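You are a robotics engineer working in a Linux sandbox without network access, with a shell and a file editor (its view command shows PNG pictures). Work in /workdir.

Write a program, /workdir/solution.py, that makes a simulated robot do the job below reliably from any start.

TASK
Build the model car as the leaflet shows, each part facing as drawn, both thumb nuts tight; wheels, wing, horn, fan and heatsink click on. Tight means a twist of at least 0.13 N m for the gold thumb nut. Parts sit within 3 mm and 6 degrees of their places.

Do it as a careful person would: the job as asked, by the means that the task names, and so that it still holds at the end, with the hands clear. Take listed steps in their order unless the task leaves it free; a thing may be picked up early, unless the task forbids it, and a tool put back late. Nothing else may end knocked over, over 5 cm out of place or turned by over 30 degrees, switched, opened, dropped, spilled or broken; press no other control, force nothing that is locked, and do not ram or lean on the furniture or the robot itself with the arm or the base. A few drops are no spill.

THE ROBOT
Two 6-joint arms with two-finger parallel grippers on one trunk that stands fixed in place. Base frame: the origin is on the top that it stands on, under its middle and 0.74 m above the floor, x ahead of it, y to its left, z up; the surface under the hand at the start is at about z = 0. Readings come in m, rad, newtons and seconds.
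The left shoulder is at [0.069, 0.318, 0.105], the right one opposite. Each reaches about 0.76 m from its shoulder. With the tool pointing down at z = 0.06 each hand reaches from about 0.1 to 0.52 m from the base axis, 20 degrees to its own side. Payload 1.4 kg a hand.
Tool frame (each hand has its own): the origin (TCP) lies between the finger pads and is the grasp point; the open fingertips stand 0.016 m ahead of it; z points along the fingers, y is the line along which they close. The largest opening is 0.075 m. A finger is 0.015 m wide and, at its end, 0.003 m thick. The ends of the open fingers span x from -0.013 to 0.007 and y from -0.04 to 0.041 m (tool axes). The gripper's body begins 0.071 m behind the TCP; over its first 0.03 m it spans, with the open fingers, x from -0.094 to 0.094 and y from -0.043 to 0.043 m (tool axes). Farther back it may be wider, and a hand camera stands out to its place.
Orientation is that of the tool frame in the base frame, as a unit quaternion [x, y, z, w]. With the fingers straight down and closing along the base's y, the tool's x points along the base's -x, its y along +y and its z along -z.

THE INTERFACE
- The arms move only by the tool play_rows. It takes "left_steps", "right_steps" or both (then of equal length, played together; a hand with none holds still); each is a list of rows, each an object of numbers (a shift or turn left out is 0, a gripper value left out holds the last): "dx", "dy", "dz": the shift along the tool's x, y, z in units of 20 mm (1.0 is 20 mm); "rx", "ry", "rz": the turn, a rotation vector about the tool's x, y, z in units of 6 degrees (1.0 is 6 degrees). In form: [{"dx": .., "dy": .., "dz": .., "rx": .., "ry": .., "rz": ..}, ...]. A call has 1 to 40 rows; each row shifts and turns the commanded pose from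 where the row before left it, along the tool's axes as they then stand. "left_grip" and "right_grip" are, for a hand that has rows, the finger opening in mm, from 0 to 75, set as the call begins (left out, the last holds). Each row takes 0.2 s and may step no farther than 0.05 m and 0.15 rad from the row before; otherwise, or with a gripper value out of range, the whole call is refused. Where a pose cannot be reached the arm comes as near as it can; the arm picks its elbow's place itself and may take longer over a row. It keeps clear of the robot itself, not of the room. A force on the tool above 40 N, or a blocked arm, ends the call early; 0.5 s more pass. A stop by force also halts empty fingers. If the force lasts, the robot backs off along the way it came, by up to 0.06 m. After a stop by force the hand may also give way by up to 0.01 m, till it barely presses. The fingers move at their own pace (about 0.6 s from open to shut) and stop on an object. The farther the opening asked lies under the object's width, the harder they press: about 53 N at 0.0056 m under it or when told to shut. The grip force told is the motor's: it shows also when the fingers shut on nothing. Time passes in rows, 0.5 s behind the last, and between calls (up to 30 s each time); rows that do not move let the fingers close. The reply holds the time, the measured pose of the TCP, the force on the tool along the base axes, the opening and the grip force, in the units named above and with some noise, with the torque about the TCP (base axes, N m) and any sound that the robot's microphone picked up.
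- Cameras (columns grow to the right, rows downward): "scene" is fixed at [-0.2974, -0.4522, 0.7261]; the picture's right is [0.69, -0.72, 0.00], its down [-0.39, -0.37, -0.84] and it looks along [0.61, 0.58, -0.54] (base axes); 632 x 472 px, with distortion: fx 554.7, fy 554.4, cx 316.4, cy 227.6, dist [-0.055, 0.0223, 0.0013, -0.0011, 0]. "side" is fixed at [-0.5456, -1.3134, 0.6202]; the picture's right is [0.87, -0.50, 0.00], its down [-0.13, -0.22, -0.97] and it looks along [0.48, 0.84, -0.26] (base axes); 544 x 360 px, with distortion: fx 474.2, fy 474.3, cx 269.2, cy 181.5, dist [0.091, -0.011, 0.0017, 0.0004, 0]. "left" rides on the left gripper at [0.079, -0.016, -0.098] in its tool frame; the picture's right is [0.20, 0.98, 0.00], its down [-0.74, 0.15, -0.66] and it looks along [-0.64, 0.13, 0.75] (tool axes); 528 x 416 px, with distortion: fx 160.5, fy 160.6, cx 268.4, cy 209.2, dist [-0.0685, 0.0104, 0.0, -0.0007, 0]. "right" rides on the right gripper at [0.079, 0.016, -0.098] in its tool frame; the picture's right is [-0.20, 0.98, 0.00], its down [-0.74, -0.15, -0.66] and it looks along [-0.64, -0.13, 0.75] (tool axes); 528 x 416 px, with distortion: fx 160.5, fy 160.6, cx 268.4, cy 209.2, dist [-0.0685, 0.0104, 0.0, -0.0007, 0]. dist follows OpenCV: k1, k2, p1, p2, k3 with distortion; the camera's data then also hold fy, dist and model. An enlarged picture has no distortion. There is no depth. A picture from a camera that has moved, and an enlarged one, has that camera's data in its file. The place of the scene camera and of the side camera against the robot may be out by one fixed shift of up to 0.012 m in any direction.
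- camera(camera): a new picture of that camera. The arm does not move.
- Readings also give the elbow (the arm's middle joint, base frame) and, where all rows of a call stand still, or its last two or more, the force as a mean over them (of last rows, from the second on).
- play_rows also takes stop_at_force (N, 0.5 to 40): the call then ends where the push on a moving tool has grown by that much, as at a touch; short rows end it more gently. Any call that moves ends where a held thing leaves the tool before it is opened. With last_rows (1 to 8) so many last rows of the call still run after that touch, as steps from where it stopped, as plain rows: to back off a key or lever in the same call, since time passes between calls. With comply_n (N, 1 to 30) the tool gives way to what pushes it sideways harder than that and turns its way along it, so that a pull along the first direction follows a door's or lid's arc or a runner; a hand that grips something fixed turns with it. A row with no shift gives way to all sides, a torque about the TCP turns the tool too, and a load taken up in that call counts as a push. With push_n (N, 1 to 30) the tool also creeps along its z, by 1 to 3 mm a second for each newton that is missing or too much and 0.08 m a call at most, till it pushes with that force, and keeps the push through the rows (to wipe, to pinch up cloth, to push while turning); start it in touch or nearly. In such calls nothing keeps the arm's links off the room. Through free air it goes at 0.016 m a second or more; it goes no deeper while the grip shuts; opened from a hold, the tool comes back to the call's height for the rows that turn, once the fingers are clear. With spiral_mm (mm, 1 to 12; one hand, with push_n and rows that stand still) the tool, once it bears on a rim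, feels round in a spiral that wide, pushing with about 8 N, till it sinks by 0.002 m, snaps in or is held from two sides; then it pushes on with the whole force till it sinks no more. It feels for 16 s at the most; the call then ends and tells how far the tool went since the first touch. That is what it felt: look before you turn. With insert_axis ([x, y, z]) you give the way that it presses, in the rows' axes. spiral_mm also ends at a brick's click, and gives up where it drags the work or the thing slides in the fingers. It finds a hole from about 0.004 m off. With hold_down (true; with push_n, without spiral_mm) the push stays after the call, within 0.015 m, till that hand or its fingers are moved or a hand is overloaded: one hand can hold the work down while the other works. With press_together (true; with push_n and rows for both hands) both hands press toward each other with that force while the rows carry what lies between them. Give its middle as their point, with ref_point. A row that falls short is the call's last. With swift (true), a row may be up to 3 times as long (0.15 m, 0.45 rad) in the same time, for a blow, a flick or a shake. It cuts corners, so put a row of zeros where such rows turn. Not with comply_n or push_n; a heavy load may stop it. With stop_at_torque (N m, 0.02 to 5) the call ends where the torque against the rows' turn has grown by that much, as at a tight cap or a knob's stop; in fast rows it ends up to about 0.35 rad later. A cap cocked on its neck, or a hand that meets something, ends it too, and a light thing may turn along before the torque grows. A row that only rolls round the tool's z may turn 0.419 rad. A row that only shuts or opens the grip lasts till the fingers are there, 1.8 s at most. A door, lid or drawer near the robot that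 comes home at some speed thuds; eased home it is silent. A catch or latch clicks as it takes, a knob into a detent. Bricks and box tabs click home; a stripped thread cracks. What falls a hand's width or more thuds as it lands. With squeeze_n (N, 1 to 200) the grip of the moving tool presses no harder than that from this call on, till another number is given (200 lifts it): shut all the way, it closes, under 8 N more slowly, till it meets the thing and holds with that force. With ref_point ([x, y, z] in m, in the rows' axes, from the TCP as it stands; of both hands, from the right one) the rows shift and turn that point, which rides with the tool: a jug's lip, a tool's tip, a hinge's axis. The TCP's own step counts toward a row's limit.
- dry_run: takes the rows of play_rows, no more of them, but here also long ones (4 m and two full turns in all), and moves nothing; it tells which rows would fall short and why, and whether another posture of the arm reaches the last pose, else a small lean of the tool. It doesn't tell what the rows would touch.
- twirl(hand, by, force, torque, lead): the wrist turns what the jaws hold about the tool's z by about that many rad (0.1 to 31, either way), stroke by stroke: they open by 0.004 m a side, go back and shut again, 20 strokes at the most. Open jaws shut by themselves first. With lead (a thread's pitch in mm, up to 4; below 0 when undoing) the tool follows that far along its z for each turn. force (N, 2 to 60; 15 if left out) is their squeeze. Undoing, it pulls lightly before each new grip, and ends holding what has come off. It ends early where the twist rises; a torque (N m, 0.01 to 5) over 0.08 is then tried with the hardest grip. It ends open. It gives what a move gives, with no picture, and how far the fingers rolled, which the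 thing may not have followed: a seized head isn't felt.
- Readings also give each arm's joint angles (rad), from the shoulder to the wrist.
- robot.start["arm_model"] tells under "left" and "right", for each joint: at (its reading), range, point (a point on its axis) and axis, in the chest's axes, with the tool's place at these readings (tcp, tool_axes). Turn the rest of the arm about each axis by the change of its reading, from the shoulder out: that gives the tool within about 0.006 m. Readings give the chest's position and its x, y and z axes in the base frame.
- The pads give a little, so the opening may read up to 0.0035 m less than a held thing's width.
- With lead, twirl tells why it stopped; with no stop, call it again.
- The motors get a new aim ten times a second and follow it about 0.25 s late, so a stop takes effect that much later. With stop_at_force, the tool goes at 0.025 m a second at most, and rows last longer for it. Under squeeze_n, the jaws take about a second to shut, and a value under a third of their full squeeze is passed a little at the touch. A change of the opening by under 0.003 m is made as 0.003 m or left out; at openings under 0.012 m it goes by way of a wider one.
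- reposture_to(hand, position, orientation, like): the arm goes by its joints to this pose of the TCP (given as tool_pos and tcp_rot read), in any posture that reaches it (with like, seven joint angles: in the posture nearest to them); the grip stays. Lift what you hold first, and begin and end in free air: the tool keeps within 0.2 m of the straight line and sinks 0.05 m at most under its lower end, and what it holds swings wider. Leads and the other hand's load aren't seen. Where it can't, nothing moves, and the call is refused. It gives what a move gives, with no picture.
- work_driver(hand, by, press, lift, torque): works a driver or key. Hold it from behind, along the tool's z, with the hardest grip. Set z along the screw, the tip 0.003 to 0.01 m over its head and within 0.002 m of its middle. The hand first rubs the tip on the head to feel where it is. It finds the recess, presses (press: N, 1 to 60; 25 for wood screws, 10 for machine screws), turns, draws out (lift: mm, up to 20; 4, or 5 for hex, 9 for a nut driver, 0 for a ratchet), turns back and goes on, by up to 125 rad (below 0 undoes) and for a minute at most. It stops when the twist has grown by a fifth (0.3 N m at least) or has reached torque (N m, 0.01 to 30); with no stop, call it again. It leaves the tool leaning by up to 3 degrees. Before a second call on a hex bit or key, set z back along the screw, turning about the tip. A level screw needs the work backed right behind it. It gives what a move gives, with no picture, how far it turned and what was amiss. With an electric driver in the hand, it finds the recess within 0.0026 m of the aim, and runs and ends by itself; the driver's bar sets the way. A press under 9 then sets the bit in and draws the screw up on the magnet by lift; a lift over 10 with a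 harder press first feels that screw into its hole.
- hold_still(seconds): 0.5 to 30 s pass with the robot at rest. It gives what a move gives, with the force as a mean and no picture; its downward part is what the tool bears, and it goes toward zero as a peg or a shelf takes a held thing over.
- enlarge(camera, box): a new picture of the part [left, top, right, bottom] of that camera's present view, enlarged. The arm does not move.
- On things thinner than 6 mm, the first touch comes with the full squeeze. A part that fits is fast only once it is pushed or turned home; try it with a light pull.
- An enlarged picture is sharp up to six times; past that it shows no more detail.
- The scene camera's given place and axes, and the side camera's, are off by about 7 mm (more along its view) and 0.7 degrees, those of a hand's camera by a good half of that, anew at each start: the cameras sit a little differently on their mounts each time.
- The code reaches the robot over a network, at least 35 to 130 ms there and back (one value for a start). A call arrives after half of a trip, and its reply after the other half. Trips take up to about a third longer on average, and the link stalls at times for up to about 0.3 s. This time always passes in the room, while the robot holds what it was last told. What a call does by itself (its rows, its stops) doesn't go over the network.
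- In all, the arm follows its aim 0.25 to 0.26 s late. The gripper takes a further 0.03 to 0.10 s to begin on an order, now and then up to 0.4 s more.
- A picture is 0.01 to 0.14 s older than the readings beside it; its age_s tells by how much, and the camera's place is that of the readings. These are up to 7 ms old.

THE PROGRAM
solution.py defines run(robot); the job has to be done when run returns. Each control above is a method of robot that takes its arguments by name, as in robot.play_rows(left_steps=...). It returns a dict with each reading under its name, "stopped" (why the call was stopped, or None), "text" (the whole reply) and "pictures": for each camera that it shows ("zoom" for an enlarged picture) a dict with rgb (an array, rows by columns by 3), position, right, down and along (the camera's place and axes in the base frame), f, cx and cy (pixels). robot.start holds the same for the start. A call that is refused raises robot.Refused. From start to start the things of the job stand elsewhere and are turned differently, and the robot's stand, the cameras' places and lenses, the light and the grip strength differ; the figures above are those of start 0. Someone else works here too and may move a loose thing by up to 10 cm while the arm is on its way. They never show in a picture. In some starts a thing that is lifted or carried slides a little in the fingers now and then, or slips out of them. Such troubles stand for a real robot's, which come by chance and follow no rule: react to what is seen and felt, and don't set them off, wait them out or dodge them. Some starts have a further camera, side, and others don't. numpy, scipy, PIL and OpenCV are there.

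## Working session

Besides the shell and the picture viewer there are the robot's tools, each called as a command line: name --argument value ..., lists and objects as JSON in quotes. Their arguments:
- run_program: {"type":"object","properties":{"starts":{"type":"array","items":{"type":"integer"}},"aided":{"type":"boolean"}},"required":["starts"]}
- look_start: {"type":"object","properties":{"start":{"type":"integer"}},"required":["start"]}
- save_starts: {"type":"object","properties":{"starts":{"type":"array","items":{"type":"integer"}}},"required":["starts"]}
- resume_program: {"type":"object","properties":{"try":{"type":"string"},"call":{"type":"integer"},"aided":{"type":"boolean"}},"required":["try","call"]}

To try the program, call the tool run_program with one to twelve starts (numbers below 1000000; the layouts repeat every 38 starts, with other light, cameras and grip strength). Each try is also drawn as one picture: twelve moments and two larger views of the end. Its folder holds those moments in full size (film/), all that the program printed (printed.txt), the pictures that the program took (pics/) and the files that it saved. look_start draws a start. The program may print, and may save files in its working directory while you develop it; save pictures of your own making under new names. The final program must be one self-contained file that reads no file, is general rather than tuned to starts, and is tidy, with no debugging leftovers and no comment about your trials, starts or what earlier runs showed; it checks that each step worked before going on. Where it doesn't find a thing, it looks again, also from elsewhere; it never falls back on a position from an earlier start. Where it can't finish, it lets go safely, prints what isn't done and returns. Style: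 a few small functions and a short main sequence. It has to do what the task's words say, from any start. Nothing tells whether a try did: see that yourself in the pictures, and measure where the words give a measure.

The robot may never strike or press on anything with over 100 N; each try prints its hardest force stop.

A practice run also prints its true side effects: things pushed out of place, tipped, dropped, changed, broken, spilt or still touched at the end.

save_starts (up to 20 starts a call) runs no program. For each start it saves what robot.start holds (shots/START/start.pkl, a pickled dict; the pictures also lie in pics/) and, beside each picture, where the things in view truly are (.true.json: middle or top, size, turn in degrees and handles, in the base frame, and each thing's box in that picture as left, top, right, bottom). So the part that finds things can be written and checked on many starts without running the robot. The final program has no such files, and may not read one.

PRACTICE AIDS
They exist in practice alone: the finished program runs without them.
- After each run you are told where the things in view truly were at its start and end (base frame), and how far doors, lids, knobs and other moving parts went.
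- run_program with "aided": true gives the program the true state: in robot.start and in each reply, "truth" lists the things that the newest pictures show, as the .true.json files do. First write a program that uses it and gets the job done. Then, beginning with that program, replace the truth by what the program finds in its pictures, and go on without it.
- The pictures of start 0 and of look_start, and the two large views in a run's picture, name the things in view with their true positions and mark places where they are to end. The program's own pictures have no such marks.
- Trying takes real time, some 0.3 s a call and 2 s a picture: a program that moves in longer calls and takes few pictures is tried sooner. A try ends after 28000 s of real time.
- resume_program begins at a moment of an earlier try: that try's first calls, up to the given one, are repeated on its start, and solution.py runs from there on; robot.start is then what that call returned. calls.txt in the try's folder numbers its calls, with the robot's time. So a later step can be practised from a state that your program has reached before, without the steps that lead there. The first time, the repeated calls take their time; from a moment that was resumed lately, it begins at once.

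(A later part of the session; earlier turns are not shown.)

```bash
cd /workdir; cat dev/src/90_handle.py
```

```text
# ---------------------------------------------------------------- taking and placing

CLICKING = 7, 13, 17, 21, 25, 29, 33, 36  # N
TIGHT = 0.22  # N m at the wrist: the 0.13 asked for, and the joint's own friction
Touch = namedtuple("Touch", "cost arm spot tip posture")


def look_in_rack(cell, arm, part):
    """A thin rod shows too little of its distance, so its rack is found first."""
    picture = arm.picture(part.slot[:3, 3] + 0.6 * part.body.middle, 80)
    others = [entry for entry in cell.view(arm) if entry[0] is not ROD_RACK]
    cell.rod_rack, _, share = fit(picture, ROD_RACK, cell.rod_rack, spread(3, 3, 1, 0.3, 0.3, 0.6), others, (4, 2, 1))
    log("  rack", share, carry(cell.rod_rack, [part.slot[:3, 3]])[0] - part.slot[:3, 3])  #DEV
    return picture, [cell.rod_rack @ part.slot @ turn("x", lean) for lean in rad([0, 3])], spread(0.4, 0.4, 0.2, 2, 2, 0.1)


def look_at(cell, arm, part):
    """Finds a part anew in a close picture. Tells whether it did."""
    if outside(part.middle[None], CHASSIS.low, CHASSIS.high)[0] < 50:
        cell.sight(arm, arm.picture(part.middle * (0.6, 0.9, 1), 130))
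    if part.racked and part.thin:
        picture, guesses, doubt = look_in_rack(cell, arm, part)
    else:
        picture, doubt = arm.picture(part.middle, part.frame), spread(3, 3, 2, 0.4, 0.4, 3)
        guesses = [part.pose] + [pose for _, pose in search(picture, part.body, [part.pose], 10, cell.view(arm, part))]
    others = cell.view(arm, part)
    bare_bench(picture, others)
    fits = [fit(picture, part.body, guess, doubt, others, (3, 2, 1)) for guess in guesses]
    found = [(merit(picture, part, pose, share, others) * (1 - 0.015 * gap(pose, part.pose)[0]), pose) for pose, _, share in fits]
    if not part.racked:
        match, pose = recognise(picture, part, [part.middle], 10, others)
        found.append((match - 0.03, pose))
    match, pose = max(found, key=lambda entry: entry[0])
    log("  look", part.name, np.array([f[0] for f in found]), step_of(inv(part.pose) @ pose) * DEG, "at", step_of(pose) * DEG); show("look " + part.name, picture, part.body, pose, others)  #DEV
    shown = showing(picture, part, part.pose, others)[2]
    if match > 0.2 * min(1, 0.4 + shown) and shown > 0.15:
        part.pose = min(pose @ part.folds, key=lambda folded: gap(folded, part.pose)[1])
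        return True
    if shown > 0.5 and not part.racked:
        part.lose(part.middle)
        raise Trouble(f"the {part.name} is not where it was")
    return False


def overlap(part, grasp):
    """How deep in a part the fingertips' pads lie."""
    return -clearance([(part.body, inv(grasp))], np.array([(3, 0, 11), (1, 0, 5)]), 0).min()


def rod_end(picture, part, pose, others):
    """How much higher than a pose has it a rod is seen to end; zero if that is little, or if its end may be hidden."""
    heights, eye = np.arange(30, -12, -0.5), picture.pose[:3, 3]
    points = carry(pose, np.outer(heights, UP))
    if cast(others, eye, points[:-6] - eye)[0].min() < 1 or not picture.inside(picture.pixels(points)).all():
        return 0
    tones = logarithm(sample(picture.tones(), picture.pixels(points)[None])[0])
    change, rise = tones - np.median(tones[:30], 0), unit(eye - pose[:3, 3]) @ pose[:3, 2]
    unlike = norm(change - 0.6 * change.mean(1, keepdims=True), axis=1) > 0.25
    end = heights[np.argmax(np.cumsum(0.5 - unlike))] + part.body.solids[0].ends[..., 0].max() * np.tan(np.arcsin(rise)) - 0.7
    return end if 2 < abs(end) < 14 else 0


def look_in_hand(cell, arm, doubt, picture=None):
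    """Finds how the hand holds its load; if that isn't as it was, the load may have slid between the fingers.
    Gives the share of its edges that were found."""
    part, into_part = arm.load, adjoint(arm.grasp)
    picture = picture or arm.picture(carry(arm.tool @ inv(arm.grasp), [part.body.middle])[0], part.frame)
    tool, others = picture.pose @ inv(arm.mount), cell.view(arm, part)

    def trial(slip, doubt):
        return fit(picture, part.body, tool @ slip @ inv(arm.grasp), into_part @ doubt @ into_part.T, others, (4, 2, 1))[::2]

    pose, share = trial(HERE, doubt)
    for needed, reaches, angles, askew in (0.6, (-4, 0, 4), (-10, 0, 10), 0.5), (0.33, (-9, 0, 9), (-40, -22, 0, 22, 40), 4):
        if share < needed:
            slips = [shift(x, 0, z) @ turn("y", rad(angle)) for x in reaches for z in (*reaches, 2 * reaches[2]) for angle in angles]
            slid = max((trial(slip, spread(3, 0.3, 3, askew, 6, askew)) for slip in slips), key=lambda result: result[1])
            log("  slid?", share, slid[1], step_of(inv(tool) @ slid[0] @ arm.grasp) * DEG)  #DEV
            if slid[1] > max(0.45, share + 0.15) and overlap(part, inv(slid[0]) @ tool) > -6:
                bare_bench(picture, others)
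                log("  merits", merit(picture, part, *slid, others), merit(picture, part, pose, share, others))  #DEV
                pose, share = slid if merit(picture, part, *slid, others) > 1.4 * merit(picture, part, pose, share, others) else (pose, share)
    if part.thin and share > 0.3 and (end := rod_end(picture, part, pose, others)):
        log("  ROD END", end)  #DEV
        arm.felt += gap(pose @ shift(z=end), picture.pose)[0] - gap(pose, picture.pose)[0]
        arm.grasp = inv(pose @ shift(z=end)) @ tool
        pose, share = trial(HERE, doubt)
    if arm.felt:
        ray = (pose - picture.pose)[:3, 3]
        pose = shift(*arm.felt * unit(ray) - ray) @ pose
    log("  in hand", share, step_of(inv(tool) @ pose @ arm.grasp) * DEG); show("hand " + part.name, picture, part.body, pose, others)  #DEV
    if share > 0.3:
        arm.grasp = inv(pose) @ tool
    return share


def reach_round(cell, part, hold):
    """Puts the open fingers round a part, with two looks at it on the way. Tells whether it was seen."""
    arm, part.pose, tool = hold.arm, hold.pose, hold.pose @ hold.grasp
    out = UP if hold.steep else -tool[:3, 2]
    backs = shift(*np.outer(out @ tool[:3, :3], np.arange(0, 34, 3)))

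    def room(scene, opening):
        return arm.room(arm.joints(part.pose @ hold.grasp @ backs, -0.02), scene, opening).min(1)

    def look():
        seen = look_at(cell, arm, part)
        if max(gap(part.pose, hold.pose)) > 14 or not room(cell.scene(arm, part)[1:], opening).min() > -0.5:
            log("  moved", np.array(gap(part.pose, hold.pose)), room(cell.scene(arm, part)[1:], opening).min())  #DEV
            raise Trouble(f"the {part.name} doesn't lie as it seemed to")
        return seen

    opening = max(np.minimum(hold.width + np.array([24, 18, 13, 8]), 75), key=lambda wide: min(4, room(cell.scene(arm, part)[1:], wide).min()))
    clear = np.min([room([(part.body, part.pose)], max(0, hold.width + more)) for more in (-12, -4, 4)], 0) > 4
    near = hold.grasp @ backs[np.argmax(clear) if clear.any() else -1]
    cell.approach(arm, tool @ backs[-1], out, opening)
    seen = look()
    arm.ease(part.pose @ near)
    seen |= look()
    arm.settle(part.pose @ near, 1.2, 4, out)
    arm.ease(part.pose @ hold.grasp)
    return seen


def check_hold(cell, arm, hold):
    """Makes sure that the load is in the hand about as planned; one taken askew may have turned any way."""
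    part, pose = arm.load, arm.tool @ inv(arm.grasp)
    if hold.skew and pose[2, 3] < 10:
        middle = carry(pose, [part.body.middle])[0]
        picture, others = arm.picture(middle, part.frame + 8), cell.view(arm, part)
        bare_bench(picture, others)
        match, found = recognise(picture, part, [middle], 14, others)
        log("  askew", match, step_of(inv(pose) @ found) * DEG if match else "", hold.skew * 57.3); show("askew", picture, part.body if match else None, found, others)  #DEV
        arm.grasp = inv(found) @ arm.tool if match > 0.2 else arm.grasp
    if 0 < look_in_hand(cell, arm, spread(1.5, 0.5, 1.5, 0.7, 2, 0.7)) < 0.2:
        arm.shunned.append(hold.pose @ hold.grasp)
        raise Trouble(f"the {part.name} sits badly in the fingers")


def pick(cell, part, hold):
    """Takes a part off the bench. The closing fingers square it up and bring it to their middle."""
    arm, seen = hold.arm, reach_round(cell, part, hold)
    opening = arm.opening
    arm.grip(0)
    log("  gripped", arm.width, "of", hold.width, "opening", opening, (arm.tool - part.pose @ hold.grasp)[:3, 3])  #DEV
    if not (part.widths.min() if hold.skew else hold.width) - 4 < arm.width < hold.width + 2:
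        arm.grip(opening)
        arm.shunned.append(hold.pose @ hold.grasp)
        if not (seen and part.racked):
            part.lose(part.middle)
        raise Trouble(f"the fingers missed the {part.name}")
    arm.grasp = hold.grasp @ motion(step_of(inv(part.pose @ hold.grasp) @ arm.tool) * (1, 0, 1, 0, 1, 0))
    arm.load, arm.held, part.placed, start = part, arm.width, False, arm.tool
    arm.felt = gap(inv(arm.grasp), arm.mount)[0] if part.thin else None
    for offset in hold.way[1:-1]:
        arm.ease(shift(*offset) @ start)
    if hold.skew or len(hold.way) > 2:
        check_hold(cell, arm, hold)
    arm.slide(shift(*hold.way[-1]) @ start)
    check_hold(cell, arm, hold)


def creep(arm, direction, force, **options):
    """Creeps along a direction of the world till the tool pushes with that force."""
    ahead = links(arm.line(shift(*direction) @ arm.tool, 10)[-1])[3]
    axis = unit((inv(arm.command) @ (ahead - links(arm.posture)[3]))[:3, 3])
    before = arm.tool  #DEV
    arm.play([solve(arm.command)] * 3, push_n=force, insert_axis=list(axis), **options)
    log("  crept", force, options, "moved", (arm.tool - before)[:3, 3], "F", arm.reply[arm.name + "_contact_force"])  #DEV


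def press(arm, point, direction, forces):
    """Presses with one force after the other, till something snaps in or the hand slips away; then eases off."""
    start = arm.tool
    for force in forces:
        ran, moved = arm.bear(point, force * direction), (arm.tool - start)[:3, 3]
        log("  bore", force, "moved", moved, gap(arm.tool, start)[1], "F", arm.reply[arm.name + "_contact_force"])  #DEV
        if arm.snapped or not ran or moved @ direction > 6 + 0.25 * force or norm(np.cross(moved, direction)) > 3 + 0.2 * force:
            break
    while force > 8:
        force = max(4, force - 12)
        arm.bear(point, force * direction)


def measure(cell, arm, target):
    """Looks at the load and the car in one picture; tells how the load lies off a pose."""
    if gap(arm.command, arm.reading)[0] > 3 or norm(arm.reply[arm.name + "_contact_force"]) > 7:
        arm.restate(arm.reading)
    picture = arm.picture(target[:3, 3] + target[:3, 2] * arm.load.entry, 70)
    cell.sight(arm, picture)
    look_in_hand(cell, arm, spread(0.7, 0.3, 0.7, 0.5, 1, 0.5), picture)
    return step_of(inv(target) @ arm.tool @ inv(arm.grasp))


def look_from_aside(cell, arm, part):
    """Takes the camera to where it sees a part from another side."""
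    point = np.r_[part.middle[:2], carry(part.pose, part.body.corners)[:, 2].max() + 1]

    def bearing(q):
        return unit((arm.frames(q)[3] @ arm.mount)[:3, 3] - point)

    before = bearing(arm.q)
    cell.withdraw(arm, UP)
    views = [q for q, seen in cell.viewpoints(arm, point[None], (110, 190), 0) if seen[0]]
    for q in sorted(views, key=lambda q: 10 * max(0.6, bearing(q) @ before) + norm(q - arm.q))[:3]:
        with suppress(Trouble):
            return cell.travel(arm, q)


def match_views(part, views, pose, doubt):
    """Fits a part to several pictures. Gives how well it then matches them all, its pose, and the share of its edges found."""
    for picture, others in views:
        pose, told, _ = fit(picture, part.body, pose, doubt, others, (3, 2, 1))
        doubt = inv(inv(doubt) + told)
    shares = [fit(picture, part.body, pose, JITTER, others, (1,))[2] for picture, others in views]
    return sum(share * (0.05 + likeness(picture, part, pose, others)) for share, (picture, others) in zip(shares, views)), pose, max(shares)


def inspect(cell, arm, part, height):
    """Finds how a part that has been let go lies off its seat; from a second side too, unless it is down to that height."""
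    views, seat = [], min(part.seat @ part.folds, key=lambda folded: gap(folded, part.pose)[1])
    trials = [(guess, spread(0.7, 0.7, 3, 2, 2, 2), 1) for guess in (part.pose, seat, seat @ shift(z=part.entry / 2))]
    trials += [(seat, spread(0.7, 0.7, 0.7, 1, 1, 1.5), 1.1)] * (part.fastening != "thread")
    for again in False, True:
        if again:
            look_from_aside(cell, arm, part)
        picture = arm.picture(part.middle, 70)
        cell.sight(arm, picture)
        views.insert(0, (picture, cell.view(arm, part)))
        bare_bench(*views[0])
        results = [(benefit, *match_views(part, views, guess, doubt)) for guess, doubt, benefit in trials]
        _, _, pose, share = max(results, key=lambda result: result[0] * result[1])
        off = step_of(inv(seat) @ pose)
        log("  INSPECT", part.name, np.array([f[1] for f in results]), share, off * DEG); show("seated " + part.name, picture, part.body, pose, views[0][1])  #DEV
        if share > 0.25 and norm(off[:2]) < 2.5 and off[2] < height and norm(off[3:5]) < rad(10 if part.fastening else 4):
            break
    if share < 0.25:
        part.lose(part.middle)
        raise Trouble(f"the {part.name} is not on its seat")
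    part.pose = pose
    return off


def bring(cell, arm, target, rise):
    cell.withdraw(arm, (0, 0, 1))
    cell.approach(arm, shift(*rise) @ target @ arm.grasp, unit(rise))


def let_go(arm, opening):
    part, arm.load = arm.load, None
    part.pose = arm.tool @ inv(arm.grasp)
    arm.grip(opening)
    arm.restate(arm.reading)


def set_down(cell, hold):
    """Puts the load on the bench."""
    arm, part, rise = hold.arm, hold.arm.load, hold.way[-1] - hold.way[-2]
    target = shift(*hold.way[-2]) @ (hold.pose @ hold.grasp @ inv(arm.grasp) if hold.skew else hold.pose)
    bring(cell, arm, target, rise)
    arm.slide(shift(z=4) @ target @ arm.grasp)
    creep(arm, -UP, 3)
    let_go(arm, arm.width + 12)
    if part.spare is not None and gap(target, part.spare)[0] < 5:
        part.slot, part.spare = part.spare, None
    cell.back_off(arm)


def line_up(cell, arm, target):
    """Brings the load by sight to just short of where it meets the car."""
    for height, within in (arm.load.entry + 6, 1.5), (arm.load.entry + 2, 0.5):
        measure(cell, arm, target)
        arm.slide(target @ shift(z=height) @ arm.grasp, 5)
        arm.settle(target @ shift(z=height) @ arm.grasp, within, free=target[:3, 2])


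def feel_depth(cell, arm, target):
    """A picture tells well in which direction the load lies, but not how far off. So it is set on the brim of its seat,
    where its height is known."""
    part = arm.load
    for side in 4, -4:
        brim = shift(*side * unit(arm.tool[:3, 1] * (1, 1, 0))) @ target
        line_up(cell, arm, brim)
        arm.slide(brim @ shift(z=part.entry - 5) @ arm.grasp, 2)
        press(arm, brim[:3, 3], -UP, [3])
< truncated lines 286-417 >
...) + np.abs(asides[fine]) / 4 + 60 * (slants[fine] - rad(10)) ** 2
        choices += [(cost + (arm is not cell.busy), arm, tool) for cost, tool in zip(costs, tools[fine]) if cost < 20]
    if not choices:
        raise Trouble("the hands can't get round the wheel")
    _, arm, tool = min(choices, key=lambda choice: choice[0])
    log("  pinch", arm.name, len(choices), _, tool[:3, 2], np.degrees(arm.joints(tool)))  #DEV
    return arm, tool


def pinch(cell, part):
    """Squeezes a wheel home between one finger on its hub and the other behind the axle's mount. Tells whether it clicked."""
    cell.withdraw(cell.busy, part.seat[:3, 2])
    arm, tool = pinch_pose(cell, part)
    cell.approach(arm, tool @ shift(z=-24), -tool[:3, 2], 56)
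    for height in 24, 10:
        cell.sight(arm, arm.picture(part.seat[:3, 3], 120))
        arm.slide(tool @ shift(z=-height), 6)
        arm.settle(tool @ shift(z=-height), 0.8, 4, tool[:3, 2])
    arm.slide(tool @ shift(z=1.5), 3)
    arm.settle(tool, 0.8, 2, (0, 0, 0))
    log("  at", (arm.tool - tool)[:3, 3]); show("pinch", arm.picture(part.seat[:3, 3], 70))  #DEV
    arm.grip(0)
    log("  pinched", arm.width, (arm.tool - tool)[:3, 3], arm.reply[arm.name + "_grasp_force"]); show("pinch", arm.picture(part.seat[:3, 3], 70))  #DEV
    arm.grip(56)
    arm.slide(tool @ shift(z=-24))
    cell.withdraw(arm, -tool[:3, 2])
    return arm.snapped


def ring(cell, arm, part, height):
    """Postures that turn the hand clockwise round a nut that far over its seat, as far as the wrist goes."""
    postures = arm.joints(part.seat @ turn("z", -rad(np.arange(0, 720, 6))) @ shift(z=height + 19) @ turn("y", np.pi) @ shift(-1))
    fine = np.abs(postures[:, 5]) < rad(108)
    fine[fine] = arm.room(postures[fine], cell.scene(arm, part)[2:], 30).min(1) > 0
    run = max(np.split(np.arange(len(fine)), np.flatnonzero(np.diff(fine)) + 1), key=lambda run: fine[run].sum())
    return postures[run[fine[run]]]


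def wind_back(arm, postures):
    nearest = np.abs(postures[:, 5] - arm.q[5]).argmin()
    arm.slide(arm.frames(postures[nearest])[3])
    arm.play(postures[nearest::-1])


def screw(cell, part):
    """Runs a nut down with light strokes, then turns it with a firm grip till the wrist bears well over the twist asked for."""
    height = (inv(part.seat) @ part.pose)[2, 3]
    arm = max(cell.arms, key=lambda arm: min(len(ring(cell, arm, part, level)) for level in (0, height)) + 7 * (arm is cell.busy))

    def arc(height):
        postures = ring(cell, arm, part, height)
        if len(postures) < 8:
            raise Trouble("there is no room to turn the thumb nut")
        return postures

    cell.withdraw(cell.busy, UP)
    cell.approach(arm, arm.frames(arc(height)[0])[3], UP, 31)
    for stroke in range(22):
        postures = arc(height)
        wind_back(arm, postures)
        arm.settle(arm.frames(postures[0])[3], 0.7, 3)
        height, twists = max(0, inspect(cell, arm, part, 15)[2]), []
        firm = height < 0.45 or stroke > 12
        postures = arc(height - (0.3 if height < 5 else 3))
        arm.grip(0, squeeze_n=50 if firm else 20)
        for chunk in postures[1:, None] if firm else [postures[1:]]:
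            ran = arm.play(chunk)
            twists.append(-np.dot(arm.reply[arm.name + "_ft_torque"], arm.reading[:3, 2]))
            if not ran or sum(twists[-4:]) / 4 > TIGHT or norm((arm.tool - part.seat)[:2, 3]) > 5:
                break
        log("  stroke", stroke, firm, np.array(twists), arm.width)  #DEV
        arm.restate(arm.reading)
        arm.grip(31, squeeze_n=200)
        tight = firm and sum(twists[-4:]) / 4 > TIGHT
        if tight:
            break
    lift_off(cell, arm, UP)
    return tight


def mount(cell, hold):
    """Puts the load on its seat, and clicks it in if that can be done without letting go. Behind the stand the push
    slants toward it, lest the car tips."""
    arm, part, target = hold.arm, hold.arm.load, hold.pose
    bring(cell, arm, target, hold.way[-1])
    checkpoint(cell, "over " + part.name)  #DEV
    engage(cell, arm, target)
    if part.fastening == "click" and not arm.snapped:
        overhang = max(0, STAND_END - target[1, 3])
        press(arm, target[:3, 3], unit(np.array([0, overhang / 150, -1])), CLICKING[:4] if overhang else CLICKING)
    let_go(arm, arm.width + 7)
    part.placed, part.fast = True, arm.snapped
    cell.withdraw(arm, -arm.tool[:3, 2])
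    checkpoint(cell, "placed " + part.name)  #DEV


def secure(cell, part):
    """Checks a part that has been put on its seat. If it isn't home yet it is pressed, pinched or screwed, or taken off for a new try."""
    height = part.entry if part.fastening else 6 if part.thin else 2.3
    off = np.zeros(6) if part.fast else inspect(cell, cell.busy, part, height)
    tilt = np.degrees(norm(off[3:5]))
    missed = norm(off[:2]) > 3.5 or off[2] > part.entry + 1.5 or tilt > 14
    if part.fast or not (missed or part.fastening or off[2] > height or tilt > 4.5):
        part.fitted, part.pose = True, min(part.seat @ part.folds, key=lambda folded: gap(folded, part.pose)[1])
        log("FITTED", part.name)  #DEV
        return cell.withdraw(cell.busy, part.seat[:3, 2])
    remedy = next(part.remedies)
    if missed or remedy == "redo" or (part.fastening == "click" and tilt > 3):
        part.placed = False
        raise Trouble(f"the {part.name} hasn't gone home")
    part.fast = dict(poke=poke, pinch=pinch, screw=screw)[remedy](cell, part)


def adapted(cell, hold):
    """The end of a move as it suits the way in which the load really sits in the fingers."""
    arm, part, tool = hold.arm, hold.arm.load, hold.pose @ hold.grasp
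    if np.less(gap(arm.grasp, hold.grasp), (5, 7)).all():
        return hold
    tools = hold.pose @ part.folds @ arm.grasp
    costs = hand_costs(arm, cell.scene(arm), tools, arm.width + 3, hold.way) + gap(tools, tool)[1] / 20
    log("  adapted", np.array(gap(arm.grasp, hold.grasp)), costs.min(), costs.argmin(), overlap(part, arm.grasp))  #DEV
    if np.isinf(costs.min()) or overlap(part, arm.grasp) < -0.5:
        raise Trouble(f"the {part.name} has slid too far in the fingers")
    return hold._replace(pose=hold.pose @ part.folds[costs.argmin()])


def move(cell, part, aside):
    """Carries a part to its seat or to a better place; if that fails twice, back to where it lay."""
    start, end = sound_plan(cell, part, aside)
    pick(cell, part, start)
    for hold in end, end, start:
        try:
            return mount(cell, adapted(cell, hold)) if hold.seated else set_down(cell, hold)
        except Trouble as trouble:
            if not hold.arm.load or hold is start:
                raise
            log("TROUBLE", trouble); checkpoint(cell, "trouble")  #DEV
            print(trouble)
            hold.arm.shunned.append(hold.pose @ hold.grasp)


def drag(cell, part, push, arm, tool):
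    """Presses lightly on a part with shut fingers and draws it along the bench."""
    cell.approach(arm, shift(z=20) @ tool, UP, 0)
    before = part.middle
    look_at(cell, arm, part)
    if norm(part.middle - before) > 12:
        raise Trouble(f"the {part.name} has been moved")
    tool, force = shift(*part.middle - before) @ tool, 2 * unit(push) - 5 * UP
    arm.slide(shift(z=2) @ tool, 5)
    arm.settle(shift(z=2) @ tool, 1, 4)
    arm.slide(shift(z=-7) @ arm.tool, 2)
    arm.bear(fingertip(arm), -5 * UP)
    log("  pressed", (arm.tool - tool)[:3, 3]); show("drag", arm.picture(part.middle, 60))  #DEV
    arm.play([arm.loaded(q, (3.5, 0, 16), force) for q in arm.line(shift(*push) @ arm.tool, 4)])
    log("  dragged", (arm.tool - tool)[:3, 3], push); show("drag", arm.picture(part.middle + push, 60))  #DEV
    part.pose = shift(*(arm.tool - tool)[:2, 3]) @ part.pose
    arm.bear(fingertip(arm), -2 * UP)
    lift_off(cell, arm, UP)


def rake(cell, part, push, start, end):
    """Pushes a part along the bench with the strap, and puts the strap back."""
    arm, targets = start.arm, shift(*end.way[::-1].T) @ end.pose
    cell.make_way(arm)
    if not all(arm.allows(target @ end.grasp) for target in targets):
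        arm.shunned.append(end.pose @ end.grasp)
        raise Trouble(f"the {arm.name} arm has no room for that stroke")
    pick(cell, cell.strap, start)
    try:
        bring(cell, arm, targets[0], UP)
        before = part.middle
        look_at(cell, arm, part)
        log("  rake look", part.middle - before)  #DEV
        if norm(part.middle - before) > 15:
            raise Trouble(f"the {part.name} has been moved")
        if outside(before[None], CHASSIS.low, CHASSIS.high)[0] > 20:
            targets = shift(*(part.middle - before)[:2]) @ targets
        tools = targets @ arm.grasp
        for k in 1, 2, 3:
            if arm.slide(tools[k], 6):
                arm.settle(tools[k], 1.5, 3 * (k < 3), (0, 0, 0))
            log("  rake", k, step_of(inv(targets[k]) @ arm.tool @ inv(arm.grasp)) * DEG); show("rake", arm.picture(part.middle, 110), cell.strap.body, arm.tool @ inv(arm.grasp), cell.view(arm, cell.strap))  #DEV
            if gap(arm.tool, tools[k])[0] > 10:
                arm.shunned.append(end.pose @ end.grasp)
                break
        for tool in tools[k - 1::-1]:
            arm.slide(tool, 6)
        part.pose = shift(*push * (k == 3)) @ part.pose
        look_in_hand(cell, arm, spread(1.5, 0.5, 1.5, 0.7, 4, 0.7))
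    finally:
        if arm.load:
            set_down(cell, start)


def best_shove(cell, part):
    """The best way to shift a part without taking it: with the strap or, if it has a plain top, under a fingertip."""
    shoves = [] if part.fastening else [(drag, *plan_drag(cell, part))]
    shoves += [] if cell.strap.placed or cell.strap.pose is None else [(rake, *plan_stroke(cell, part))]
    return min(shoves if part.pose[2, 3] == 0 else [], key=lambda shove: shove[1], default=(None, np.inf))


def obstacle(cell, part, effort):
    """The loose part nearby, if any, without which a shove would take much less effort."""
    loose = [other for other in cell.parts if other is not part and other.slot is None and other.pose is not None and not other.placed]
    near = sorted((norm(carry(other.pose, other.skin) - part.middle, axis=1).min(), k) for k, other in enumerate(loose))
    best, worst = effort - 10, None
    for other in [loose[k] for far, k in near[:4] if far < 180 and best > 30 and grasp_cost(cell, loose[k]) < HARD + 6]:
        pose, other.pose = other.pose, None
        eased, other.pose = min(best_shove(cell, part)[1], 55), pose
        best, worst = (eased - 3, other) if eased < best else (best, worst)
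    return worst


def dislodge(cell, part, aside):
    """Shifts a part that is hard to get at: by a grasp askew or by a shove. What stands in the way is moved first."""
    part.find_grasps(SKEWS if len(part.folds) < 5 else [0], 3)
    try:
        cost, part.stuck = grasp_cost(cell, part), True
        shove, effort, *details = best_shove(cell, part) if cost > HARD + 6 else (None, np.inf)
        other = obstacle(cell, part, effort) if cost > 2 * HARD else None
        log("  dislodge", part.name, cost, effort, other and other.name)  #DEV
        if other:
            move(cell, other, True)
        elif effort < 3 * cost:
            shove(cell, part, *details)
            part.lose(part.middle)
        elif np.isfinite(cost):
            move(cell, part, aside)
        else:
            part.lose(part.middle)
            raise Impasse(f"the hands can't get at the {part.name}")
    finally:
        part.find_grasps([0], 12)


def recover(cell):
    """Lowers what the hand still holds till it rests on something, lets go, and draws back."""
    arm, part = cell.busy, cell.busy.load
    if part:
        with suppress(Trouble):
            tools = shift(z=-np.arange(0, 400, 3)) @ arm.tool
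            rooms = arm.room(arm.joints(tools, -0.02), cell.scene(arm), arm.width, arm.cargo()).min(1)
            arm.slide(tools[np.argmin(rooms > 3)])
            creep(arm, -UP, 3)
    with suppress(Trouble):
        if arm.load:
            let_go(arm, arm.width + 12)
        elif 3 < arm.width and arm.opening < arm.width - 2:
            arm.grip(arm.width + 9, squeeze_n=200)
        cell.back_off(arm)
    if part and part.pose is not None and not part.racked:
        part.lose(part.middle)


def find_again(cell, part):
    """Looks for a part that has been lost; first in its rack, into which it may have dropped back."""
    if part.slot is not None and norm(part.lost_at - part.slot[:3, 3]) < 150:
        part.pose = part.slot
        look_from_aside(cell, cell.busy, part)
        if look_at(cell, cell.busy, part):
            return
        part.pose = None
    survey(cell, [part], part.lost_at)


def persist(cell, part, aside):
    """Takes the steps that a part needs, one after the other, till it is seen or heard to be fitted; or, ahead of its
    turn, till it lies within easy reach."""
    patience = 12 if aside else 20
    while patience > 0 and not part.fitted:
        try:
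            patience -= 1
            for lost in part, cell.strap:
                if lost.pose is None:
                    find_again(cell, lost)
            if part.placed:
                secure(cell, part)
            elif not part.racked and hemmed_in(cell, part):
                checkpoint(cell, "hard " + part.name)  #DEV
                dislodge(cell, part, aside)
            elif aside:
                part.stuck = False
                return
            else:
                move(cell, part, aside)
        except (Trouble, ValueError, IndexError, ArithmeticError) as trouble:
            log("TROUBLE", trouble, "" if isinstance(trouble, Trouble) else "CRASH " + __import__("traceback").format_exc()); checkpoint(cell, "trouble")  #DEV
            print(trouble)
            patience -= 11 * isinstance(trouble, Impasse)
            recover(cell)


def install(cell, part):
    """Fits a part. Before the car is begun, and before the strap goes onto it, moves aside what would be hard to get at later."""
    if part in (cell.parts[0], cell.strap):
        for later in cell.parts:
            if later.slot is None and not later.fitted and (later.pose is not None or part is cell.strap):
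                persist(cell, later, True)
    for arm in cell.arms:
        arm.allow_for_play()
        arm.snapped = False
    persist(cell, part, False)
    checkpoint(cell, "done " + part.name)  #DEV
    return part.fitted


def run(robot):
    cell = Cell(robot)
    try:
        get_bearings(cell)
        survey(cell, cell.parts)
        checkpoint(cell, "survey")  #DEV
        for part in cell.parts:
            if not install(cell, part):
                break
    except Trouble as trouble:
        print(trouble)
    for arm in 2 * cell.arms:
        with suppress(Trouble):
            cell.make_way(arm)
    missing = [part.name for part in cell.parts if not part.fitted]
    print("Not fitted: " + ", ".join(missing) if missing else "The car is built.")
```

```bash
cd /workdir; sed -n 284,420p dev/src/90_handle.py
```

```text
        arm.slide(brim @ shift(z=part.entry - 5) @ arm.grasp, 2)
        press(arm, brim[:3, 3], -UP, [3])
        off = measure(cell, arm, target)
        ray = (arm.tool @ inv(arm.grasp) - arm.tool @ arm.mount)[:3, 3]
        further = (part.entry - off[2]) / min(-0.1, unit(ray)[2])
        log("  felt", off[:3], "further", further, "ray", unit(ray))  #DEV
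        arm.restate(arm.reading)
        arm.slide(shift(z=part.entry + 7 - off[2]) @ arm.tool, 4)
        if -6 < part.entry - off[2] < 4.5:
            arm.felt = norm(ray) + further if unit(ray)[2] < -0.35 else arm.felt
            return


def engage(cell, arm, seat):
    """Lines the load up over its seat and lowers it till it has entered. Tries by sight differ along the line of sight."""
    part, up = arm.load, seat[:3, 2]
    for attempt in range(max(3, part.sighted)):
        if attempt >= part.sighted:
            feel_depth(cell, arm, seat)
        aside = unit(np.cross(up, np.cross(up, (seat - arm.tool @ arm.mount)[:3, 3])))
        target = shift(*aside * (0, 1.7, -1.7, 3.4, -3.4)[attempt] * (attempt < part.sighted)) @ seat
        line_up(cell, arm, target)
        log("  aligned", step_of(inv(target) @ arm.tool @ inv(arm.grasp)) * DEG)  #DEV
        arm.slide(target @ shift(z=part.entry - 1.5) @ arm.grasp, 2)
        arm.settle(target @ shift(z=part.entry - 1.5) @ arm.grasp, 0.7, 3, up)
        log("  entering", step_of(inv(target) @ arm.tool @ inv(arm.grasp)) * DEG)  #DEV
        arm.slide(target @ shift(z=max(part.entry - 7, part.drop - 1)) @ arm.grasp, 2)
        for forces in [5], [7, 10], None:
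            if forces:
                press(arm, target[:3, 3], -up, forces)
            else:
                creep(arm, -up, 5, spiral_mm=3)
            off = measure(cell, arm, target)
            log("  pushed", off * DEG)  #DEV
            if arm.snapped:
                return
            if norm(off[:2]) > 4:
                break
            if off[2] < part.caught:
                if norm(off[:2]) > part.play:
                    arm.settle(target @ shift(z=off[2]) @ arm.grasp, 0.5, 4, up)
                    log("  centred", step_of(inv(target) @ arm.tool @ inv(arm.grasp)) * DEG)  #DEV
                return
        arm.restate(arm.reading)
        arm.slide(shift(*up * (part.entry + 8 - off[2])) @ arm.tool)
    raise Trouble(f"the {part.name} doesn't enter its seat")


def touches(cell, arms, spots):
    """The ways to bring shut fingertips onto these spots, each a pose with z pointing out of a surface; the best first."""
    (tips, tilts), choices = fingertips(range(0, 80, 15), range(0, 360, 30)), []
    for arm, spot in itertools.product(arms, spots):
        postures = arm.joints(spot @ shift(z=[[4], [10], [20]]) @ tips)
        fine = ~np.isnan(postures).any((0, 2))
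        rooms = arm.room(postures[:, fine], cell.scene(arm), 0)
        rooms[..., HAND_BALLS[:, 2].clip(0).nonzero()[0]] += 6
        levers = norm((arm.frames(postures[0, fine])[2] @ shift(z=-WRIST) - spot)[:, :2, 3], axis=1)
        for room, q, leaning, tip in zip(rooms.min((0, 2)), postures[0, fine], 2 * tilts[fine] + levers / 40, tips[fine]):
            choices += [Touch(leaning + 15 / room + strain(q) + (arm is not cell.busy), arm, spot, tip, q)] if room > 1.5 else []
    return sorted(choices, key=lambda choice: choice.cost)


def touch(cell, choices):
    """Brings shut fingertips to just over a spot, in the first of these ways. Gives the arm."""
    if not choices:
        raise Trouble("the hands can't get at a place to press")
    _, arm, spot, tip, _ = choices[0]
    log("  touch", arm.name, spot[:3, 3], np.degrees(np.arccos(-tip[2, 2])), choices[0].cost)  #DEV
    cell.approach(arm, spot @ shift(z=12) @ tip, spot[:3, 2], 0)
    cell.sight(arm, arm.picture(spot[:3, 3], 90))
    arm.slide(spot @ shift(z=6) @ tip, 4)
    arm.settle(spot @ shift(z=6) @ tip, 1, 4, spot[:3, 2])
    return arm


def counterholds(cell, spot):
    """The ways for the left hand to hold the front of the car down that leave the right one room to get at a spot."""
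    (left, right), found = cell.arms, []
    choices = touches(cell, [left], [shift(-25, 80, DECK), shift(0, 140, DECK), shift(-28, 25, DECK + 28), shift(31, 14, DECK + 17)])
    others = touches(cell, [right], [spot])[:60]
    for choice in choices[:300] if others else ():
        rooms = right.room(np.array([other.posture for other in others]), list(zip(LIMBS, left.frames(choice.posture))), 0).min(1)
        if rooms.max() > 4:
            found.append(choice._replace(cost=choice.cost + min(other.cost + 40 / room for other, room in zip(others, rooms) if room > 4)))
    return sorted(found, key=lambda choice: choice.cost)


def lift_off(cell, arm, up):
    arm.restate(arm.reading)
    arm.slide(shift(*15 * up) @ arm.tool)
    cell.withdraw(arm, up)


def fingertip(arm):
    return carry(arm.tool, [(3.5, 0, 16)])[0]


def poke(cell, part):
    """Presses a part home with a fingertip; behind the stand, the left hand keeps the car from tipping. Tells whether it clicked."""
    (left, right), up = cell.arms, part.seat[:3, 2]
    spot, tipping = part.seat @ shift(z=2.5 if part.name == "wing" else part.body.high[2]), part.seat[1, 3] < STAND_END and part.fastening
    cell.withdraw(cell.busy, up)
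    if tipping:
        left.holding = touch(cell, counterholds(cell, spot)).q
        for force in 4, 10, 20:
            left.bear(fingertip(left), -force * UP)
    try:
        arm = touch(cell, touches(cell, [right] if tipping else cell.arms, [spot]))
        arm.slide(shift(*-5 * up) @ arm.tool, 3)
        press(arm, fingertip(arm), -up, CLICKING if part.fastening else (5, 10))
        lift_off(cell, arm, up)
    finally:
        if tipping:
            left.bear(fingertip(left), -8 * UP)
            lift_off(cell, left, UP)
            left.holding = left.q
            with suppress(Trouble):
                cell.travel(right, HOME)
            left.holding, cell.busy = None, left
    return arm.snapped


def pinch_pose(cell, part):
    """The arm and the pose for a pinch: the outer finger slants so that its tip, not its blade, meets the wheel."""
    out, choices = part.seat[0, 2], []
    grids = np.meshgrid(rad(np.arange(-90, 91, 3)), rad([90, -90]), rad([13, 10, 7, 4, 1]), [-2.5, 0, 2.5])
    leans, flips, slants, asides = (np.ravel(grid) for grid in grids)
    tools = (shift(out * 47, part.seat[1, 3], AXLE) @ turn("x", leans) @ shift(z=3.8) @ turn("y", np.pi + out * slants)
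             @ shift(-24.5 * out) @ turn("z", flips) @ shift(asides - 3, 0, -16))
    for arm in cell.arms:
        postures = arm.joints(tools @ shift(z=[[-2], [-12], [-24]]))
        fine = ~np.isnan(postures).any((0, 2))
        rooms = arm.room(postures[:, fine], cell.scene(arm), 56).min((0, 2))
        costs = tools[fine, 2, 2] + 4 / np.maximum(rooms, 0.01) + strain(postures[0, fine]) + np.abs(asides[fine]) / 4 + 60 * (slants[fine] - rad(10)) ** 2
        choices += [(cost + (arm is not cell.busy), arm, tool) for cost, tool in zip(costs, tools[fine]) if cost < 20]
    if not choices:
        raise Trouble("the hands can't get round the wheel")
```

```bash
cd /workdir; cat dev/at; N=70 W=210 X="travel|path|sight|shot" dev/at 055_start282 450 620
```

```text
#!/bin/bash
# at run from to : log lines between these calls
d=$(ls -d /workdir/runs/*$1* | tail -1)
awk -v a=$2 -v b=$3 '{n=substr($1,2)+0} n>=a && n<=b' $d/log.txt | grep -v "stops so far" | grep -v "${X:-suspect\|\] view \|sight \|direct \|CMP}" | sed 's/  */ /g; s/\[ /[/g; s/ t[0-9]* c[0-9]*\]/]/; s/; the commanded pose.*\] F/ F/' | cut -c1-${W:-140} | head -${N:-50}
[455] look heatsink [0.67 0.68 0.63] [-0.45 -1.58 0.68 -0.44 0.1 -0.12] at [13.42 -423.47 0.68 -0.46 -0.03 32.41]
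[462] look heatsink [0.73 0.73 0.65] [-0.26 0.05 0.22 0.2 0.17 0.04] at [13.17 -423.57 0.9 -0.31 0.19 32.45]
[468] gripped 28.3 of 29.2 opening 53.2 [-0.51 0.93 -1.22]
[470] in hand 0.6 [1.1 -0.07 -0.11 -0.45 -2.29 0.09]
[473] sight right 0.63 tcp off [1.31 0.65 -0.41 -0.32 -0.04 -0.3 ]
[473] in hand 0.75 [-0.39 -0.03 -0.11 -0. 0.66 -0.02]
[475] sight right 0.61 tcp off [-0.12 -0.51 -0.5 0.01 -0.03 0.08]
[475] in hand 0.73 [-0.16 0.03 -0.11 -0.15 0.66 0.03]
[478] aligned [-0.06 -0.11 9.1 -0.1 0.01 0. ]
[479] entering [-0.31 -0.43 5.18 -0.18 0.09 0.05]
[481] bore 5 moved [-0.81 -1.75 -1.83] 0.52 F [-0.4, -1.4, 3.2]
[483] sight right 0.63 tcp off [-0.34 0.07 -0.01 -0.08 -0.04 0.05]
[483] in hand 0.71 [0.2 -0.01 0.01 -0.2 0.02 0.18]
[483] pushed [-0.16 -1.92 4.34 -0.25 -0.02 -0.07]
[487] centred [-0.3 -0.31 4.65 -0.1 -0.03 0.1 ]
[488] bore 7 moved [-1.65 0.46 -0.99] 0.32 F [1.3, -0.8, 7.8]
[489] bore 13 moved [-2.23 0.77 -1.74] 0.48 F [-1.4, -4.6, 11.0]
[490] bore 17 moved [-3.03 0.08 -3.35] 0.5 F [1.3, -3.2, 16.0]
[491] bore 21 moved [-3.65 -1.71 -7.75] 1.2 F [-1.2, -4.9, 18.0]
[497] sight right 0.62 tcp off [-0.19 -0.68 0.32 0.06 -0. 0.15]
[497] INSPECT heatsink [0.63 0.66 0.67 0.65] 0.79 [-0.04 -0.63 2.55 -2.2 0.34 0.32]
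[497] TROUBLE the heatsink hasn't gone home 
[497] direct heatsink 3.4 ideal 2.04 [1.93 2.28]
[497] plan heatsink left total 3.4 seat way [0. 0. 38.] width 29.2 tilt 12.0 skew 0.0 cost 3.4
[504] sight left 0.59 tcp off [0.63 -0.92 0.03 0.07 0.01 0.14]
[505] look heatsink [0.66 0.66 -0.03] [0.44 -0.29 0.95 -0.84 0.05 -0.12] at [2.41 -126.88 73.81 -3.04 0.39 0.19]
[510] sight left 0.6 tcp off [0.14 0.27 0.13 -0.01 0.01 0.12]
[511] look heatsink [0.68 0.68 -0.03] [-0.08 -0.22 0.11 -0.6 0.03 -0.04] at [2.34 -127.1 73.93 -3.64 0.42 0.15]
[517] gripped 28.8 of 29.2 opening 53.2 [-0.68 -0.48 -1.63]
[519] slid? 0.6 0.63 [0.66 0.17 -1.78 0.66 -2.11 0.28]
[519] in hand 0.6 [0.56 0.19 -1.6 0.57 -1.87 0.3 ]
[522] sight left 0.57 tcp off [-0.34 0.74 0.25 -0.02 -0.02 -0.05]
[522] in hand 0.71 [-0.05 -0.01 -0.21 0.19 0.34 -0.05]
[525] sight left 0.61 tcp off [0.01 -0.16 -0.19 0.05 -0.04 0.06]
[525] in hand 0.7 [-0.09 -0.01 -0.03 0.15 0.28 0.04]
[534] aligned [0.71 0.31 9.78 -0.08 -0.13 0.02]
[538] entering [1.13 -0.17 5.68 -0.08 -0.12 -0.02]
[540] bore 5 moved [-0.27 0.27 -0.8 ] 0.13 F [3.7, -4.6, 6.5]
[542] sight left 0.6 tcp off [0.91 -0.41 0.26 0.02 0.09 0.06]
[542] in hand 0.73 [-0.07 -0.01 -0.04 -0.12 0.1 -0.02]
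[542] pushed [1.33 -1.1 4.81 -0.2 -0.2 0.13]
[543] bore 7 moved [0.35 -0.81 -2.25] 0.19 F [-4.0, 2.8, 5.3]
[544] bore 10 moved [0.58 -1.66 -3.46] 0.31 F [-7.0, 5.2, 8.0]
[547] sight left 0.61 tcp off [0. -0.03 0.04 0. 0. 0.01]
[547] in hand 0.75 [0.02 0.01 -0.03 -0.07 0.11 0.04]
[547] pushed [2.04 -2.46 3.98 -0.43 -0.22 0.07]
[551] centred [0.1 -0.72 4.47 -0.24 -0.09 -0.32]
[552] bore 7 moved [0.23 0.36 -1.26] 0.19 F [4.9, -7.5, 8.5]
[553] bore 13 moved [-0.82 1.79 -3.39] 0.68 F [-5.8, 3.7, 8.2]
[554] bore 17 moved [-0.85 0.58 -6.35] 0.61 F [-2.0, -3.8, 13.0]
[555] bore 21 moved [-0.43 0.67 -7.64] 0.67 F [-1.3, -4.4, 17.2]
[558] NOTE left None ["left hand out of reach, approached as far as the arm can: row 1 (row 1: the arm can't take that pose from this posture; short by 0.0 m and 0.07 rad)"] F [-0.4, 0.0, -0.1]
[561] sight left 0.57 tcp off [-0.24 0.05 0.12 0. -0.04 0.08]
[561] INSPECT heatsink [0.71 0.7 0.71 0.72] 0.81 [1.4 -1.88 3.18 0.48 0.36 -0.45]
[561] TROUBLE the heatsink hasn't gone home 
[562] direct heatsink 3.44 ideal 2.05 [1.95 2.21]
[562] plan heatsink left total 3.44 seat way [0. 0. 38.] width 29.2 tilt 12.0 skew 0.0 cost 3.44
[567] sight left 0.59 tcp off [-0.07 -0.1 0. 0.03 -0. 0.02]
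[568] look heatsink [0.69 0.69 -0.03] [-0.14 -0.27 0.62 0.11 -0.02 -0.03] at [3.26 -128.16 74.1 0.59 0.34 -0.49]
[570] ease [0.77 0.99 -3.66]
[573] sight left 0.57 tcp off [0.51 0.28 0.42 -0.02 0.08 0.01]
[574] look heatsink [0.64 0.64 -0.03] [-0.11 -0.03 0.65 -0. -0.06 0. ] at [3.16 -128.2 74.75 0.58 0.28 -0.49]
[583] gripped 28.3 of 29.2 opening 53.2 [0.25 -0.41 3.89]
[585] in hand 0.66 [0.53 0.11 0.19 0.27 -0.79 -0.5 ]
[589] sight left 0.6 tcp off [0.24 -0.3 -0.02 0.04 0.01 0.07]
[589] in hand 0.76 [-0.18 -0.05 0.01 -0.2 0.12 0.11]
[593] sight left 0.62 tcp off [-0.03 -0.45 -0.32 0.05 -0.05 0.04]
[593] in hand 0.76 [-0.1 -0.02 0.02 -0.25 0.07 0.14]
[596] aligned [-0.15 0.09 7.92 0.1 0.01 0.2 ]
[597] entering [-0.39 0.05 6.67 -0.08 -0.09 -0.14]
```

```bash
cd /workdir; grep -h "INSPECT heatsink\|centred" runs/055_start282/log.txt | sed 's/  */ /g' | cut -c1-150 | head -30; echo; for d in runs/055_* runs/054_*; do echo "== $d"; awk '/plan heatsink.*seat/{f=1} /FITTED heatsink|GIVEUP heat/{f=0} f' $d/log.txt | grep "pushed\|centred\|INSPECT\|touch" | sed 's/  */ /g; s/ t[0-9]* c[0-9]*\]/]/' | cut -c1-100 | head -6; done | head -120; sed -n '/^def kit/,$p' dev/src/30_models.py | grep -n -i -A2 "heatsink" | cut -c1-220
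```

```text
[487 t548 c116] centred [-0.3 -0.31 4.65 -0.1 -0.03 0.1 ]
[497 t557 c117] INSPECT heatsink [0.63 0.66 0.67 0.65] 0.79 [-0.04 -0.63 2.55 -2.2 0.34 0.32]
[551 t614 c128] centred [ 0.1 -0.72 4.47 -0.24 -0.09 -0.32]
[561 t624 c130] INSPECT heatsink [0.71 0.7 0.71 0.72] 0.81 [ 1.4 -1.88 3.18 0.48 0.36 -0.45]
[605 t661 c134] centred [-0.2 -0.3 5.52 -0.12 -0.07 0.14]
[615 t671 c135] INSPECT heatsink [0.69 0.7 0.7 0.38] 0.8 [ 0.06 -2.69 4.18 5.91 -0.25 -1.37]
[618 t675 c137] INSPECT heatsink [1.36 1.35 1.35 1.22] 0.79 [ 0.75 -2.76 3.83 5.57 -0.58 -1.26]
[667 t718 c141] centred [ 0.17 -0.94 4.53 -0.05 0.02 -0.06]
[677 t728 c142] INSPECT heatsink [0.49 0.49 0.5 0.48] 0.6 [ 1.69 -1.21 2.16 1.22 1.23 3.25]
[724 t766 c147] centred [-0.35 -1.1 4.46 -0.11 0. 0.05]
[734 t776 c148] INSPECT heatsink [0.69 0.68 0.68 0.63] 0.73 [ 1.18 -2.3 2.72 3.18 0.59 -0.14]
[737 t780 c149] INSPECT heatsink [1.46 1.46 0.99 1.44] 0.81 [ 1.78 -2.13 3.28 4.45 0.69 -0.32]
[783 t819 c152] centred [-1. -0.27 4.57 0.02 0.04 0.03]
[793 t829 c153] INSPECT heatsink [0.28 0.24 0.2 0.21] 0.38 [-1.08 -4.06 4.53 5.14 -0.16 2.68]
[797 t834 c154] INSPECT heatsink [0.74 0.55 0.77 0.65] 0.56 [ 3.65 -3.29 2.79 4.26 -0.68 -0.28]
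[830 t863 c158] centred [ 0.42 -0.46 4.2 -0.26 -0.47 0.19]
[840 t873 c159] INSPECT heatsink [0.64 0.65 0.65 0.64] 0.72 [ 1.74 -1.74 3.28 1.36 0.6 -0.37]
[886 t910 c162] centred [ 0.85 -0.97 4.04 -0.23 -0.26 0.01]
[896 t920 c163] INSPECT heatsink [0.67 0.67 0.67 0.65] 0.74 [ 1.99 -2.06 3.22 1.81 0.61 -0.12]
[900 t925 c164] INSPECT heatsink [1.3 1.3 1.3 1.3] 0.75 [ 2.75 -2.06 3.24 1.71 -0.6 -0.05]
[940 t959 c167] centred [ 0.47 -0.84 3.89 -0.01 -0.12 -0.1 ]
[950 t970 c168] INSPECT heatsink [0.66 0.65 0.65 0.67] 0.73 [ 1.37 -1.19 3.3 0.13 0.66 0.11]
[984 t1013 c172] INSPECT heatsink [0. 0. 0. 0.] 0.0 [ 1.37 -1.19 3.3 0.13 0.66 0.11]
[987 t1017 c173] INSPECT heatsink [0.69 0.6 0.62 0.62] 0.67 [ 2.07 -2.26 2.08 -2.65 0.43 0.23]
[1027 t1050 c176] centred [-0.01 -0.89 4.29 -0.24 -0.04 0.09]
[1663 t1934 c235] centred [ 1.55 0.04 0.76 -0.05 -0.28 0.1 ]
[1712 t1976 c237] centred [ 0.27 0.16 0.29 -0.08 0.1 0.09]
[1763 t2019 c240] centred [ 0.46 -0.06 2.43 0.01 -0.18 0.07]

== runs/055_start266
[592] pushed [ 0.48 0.02 2.35 0.44 0.01 -0.14]
[602] INSPECT heatsink [0.81 0.75 0.73 0.76] 0.77 [-0.06 1.11 1.82 -0.43 0.27 -0.75]
[635] pushed [-0.34 -0. 2.38 0.03 -0.08 -0.19]
== runs/055_start276
[1235] pushed [-0.47 0.54 2.42 -0.03 0.15 -0.05]
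== runs/055_start281
[904] pushed [-1.17 -0.25 2.47 -0.11 0.68 0.04]
== runs/055_start282
[483] pushed [-0.16 -1.92 4.34 -0.25 -0.02 -0.07]
[487] centred [-0.3 -0.31 4.65 -0.1 -0.03 0.1 ]
[497] INSPECT heatsink [0.63 0.66 0.67 0.65] 0.79 [-0.04 -0.63 2.55 -2.2 0.34 0.32]
[542] pushed [ 1.33 -1.1 4.81 -0.2 -0.2 0.13]
[547] pushed [ 2.04 -2.46 3.98 -0.43 -0.22 0.07]
[551] centred [ 0.1 -0.72 4.47 -0.24 -0.09 -0.32]
== runs/055_start283
[729] pushed [-0.33 0.11 2.47 -0.04 -0.18 -0.06]
== runs/055_start289
[545] pushed [-0.4 -0.31 2.62 -0.07 0.45 -0.1 ]
== runs/055_start295
[842] pushed [ 0.16 0.82 1.25 0.71 -0.12 -0.03]
== runs/055_start297
[673] pushed [ 0.35 0.59 2.22 0.1 -0.06 0.51]
== runs/055_start299
[827] pushed [-0.02 0.31 3.14 0.14 0.16 0.05]
== runs/055_start301
[611] pushed [-0.2 0.3 2.62 0.03 0.67 0.1 ]
== runs/055_start302
[762] pushed [-0.45 -0.16 2.72 -0.04 0.19 0.02]
== runs/055_start303
[636] pushed [-0.33 -0.05 2.5 -0.03 0.18 -0.08]
== runs/054_start252
[648] pushed [-0.25 -0.21 2.92 0.23 0.18 0.07]
== runs/054_start253
[550] pushed [-0.4 -0.11 2.56 0.03 0.29 0.01]
== runs/054_start254
[695] pushed [-0.2 -0.42 2.46 0.19 0.17 -0.3 ]
== runs/054_start255
[927] pushed [-0.42 -0.24 2.63 -0.04 -0.1 -0.04]
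== runs/054_start256
[652] pushed [-0.78 0.59 2.49 -0.16 0.02 0.11]
== runs/054_start257
[1222] pushed [-0.19 -0.24 2.54 -0.27 0.06 -0.05]
== runs/054_start258
[620] pushed [ 0.06 0.1 2.38 0.08 -0.37 -0.06]
== runs/054_start259
[697] pushed [ 0.2 -0.6 2.62 0.04 -0.21 0.11]
== runs/054_start260
[713] pushed [-0.02 -0.58 1.57 0.2 0.06 0.13]
== runs/054_start261
[806] pushed [-0.2 0.17 2.82 0.05 0.43 0.15]
== runs/054_start262
[747] pushed [-0.47 0.55 2.24 -0.61 0.35 -0.02]
== runs/054_start263
[734] pushed [ 2.52 -2.78 4.2 -0.71 -0.48 -0.23]
[744] INSPECT heatsink [0.61 0.63 0.63 0.64] 0.76 [ 2.55 -0.55 3.23 -1.89 0.37 -0.04]
[747] INSPECT heatsink [1.18 1.19 1.18 1.2 ] 0.79 [ 2.83 -0.86 3.38 -3.27 0.77 -0.68]
[789] pushed [ 2.22 -2.27 4.11 -0.5 -0.16 0.02]
[799] INSPECT heatsink [0.61 0.63 0.62 0.65] 0.76 [ 2.36 -0.59 3.31 -1.27 0.43 0.3 ]
[834] pushed [ 1.74 -2.33 3.98 -0.67 -0.29 0.15]
32:        Part("heatsink", heatsink(), shift(2, -126, DECK + 37.3), 2, [((0, 0, 11), "x", 30), ((0, 0, 10), "y", 29.2)], 7, "click", "blue",
33-             drop=3, sighted=3, play=1.2),
34-        Part("bumper", bumper, shift(0, 160, DECK), 1, [((0, 3.3, 8), "y", 43.7)], 14, "", "grey dark"),
```

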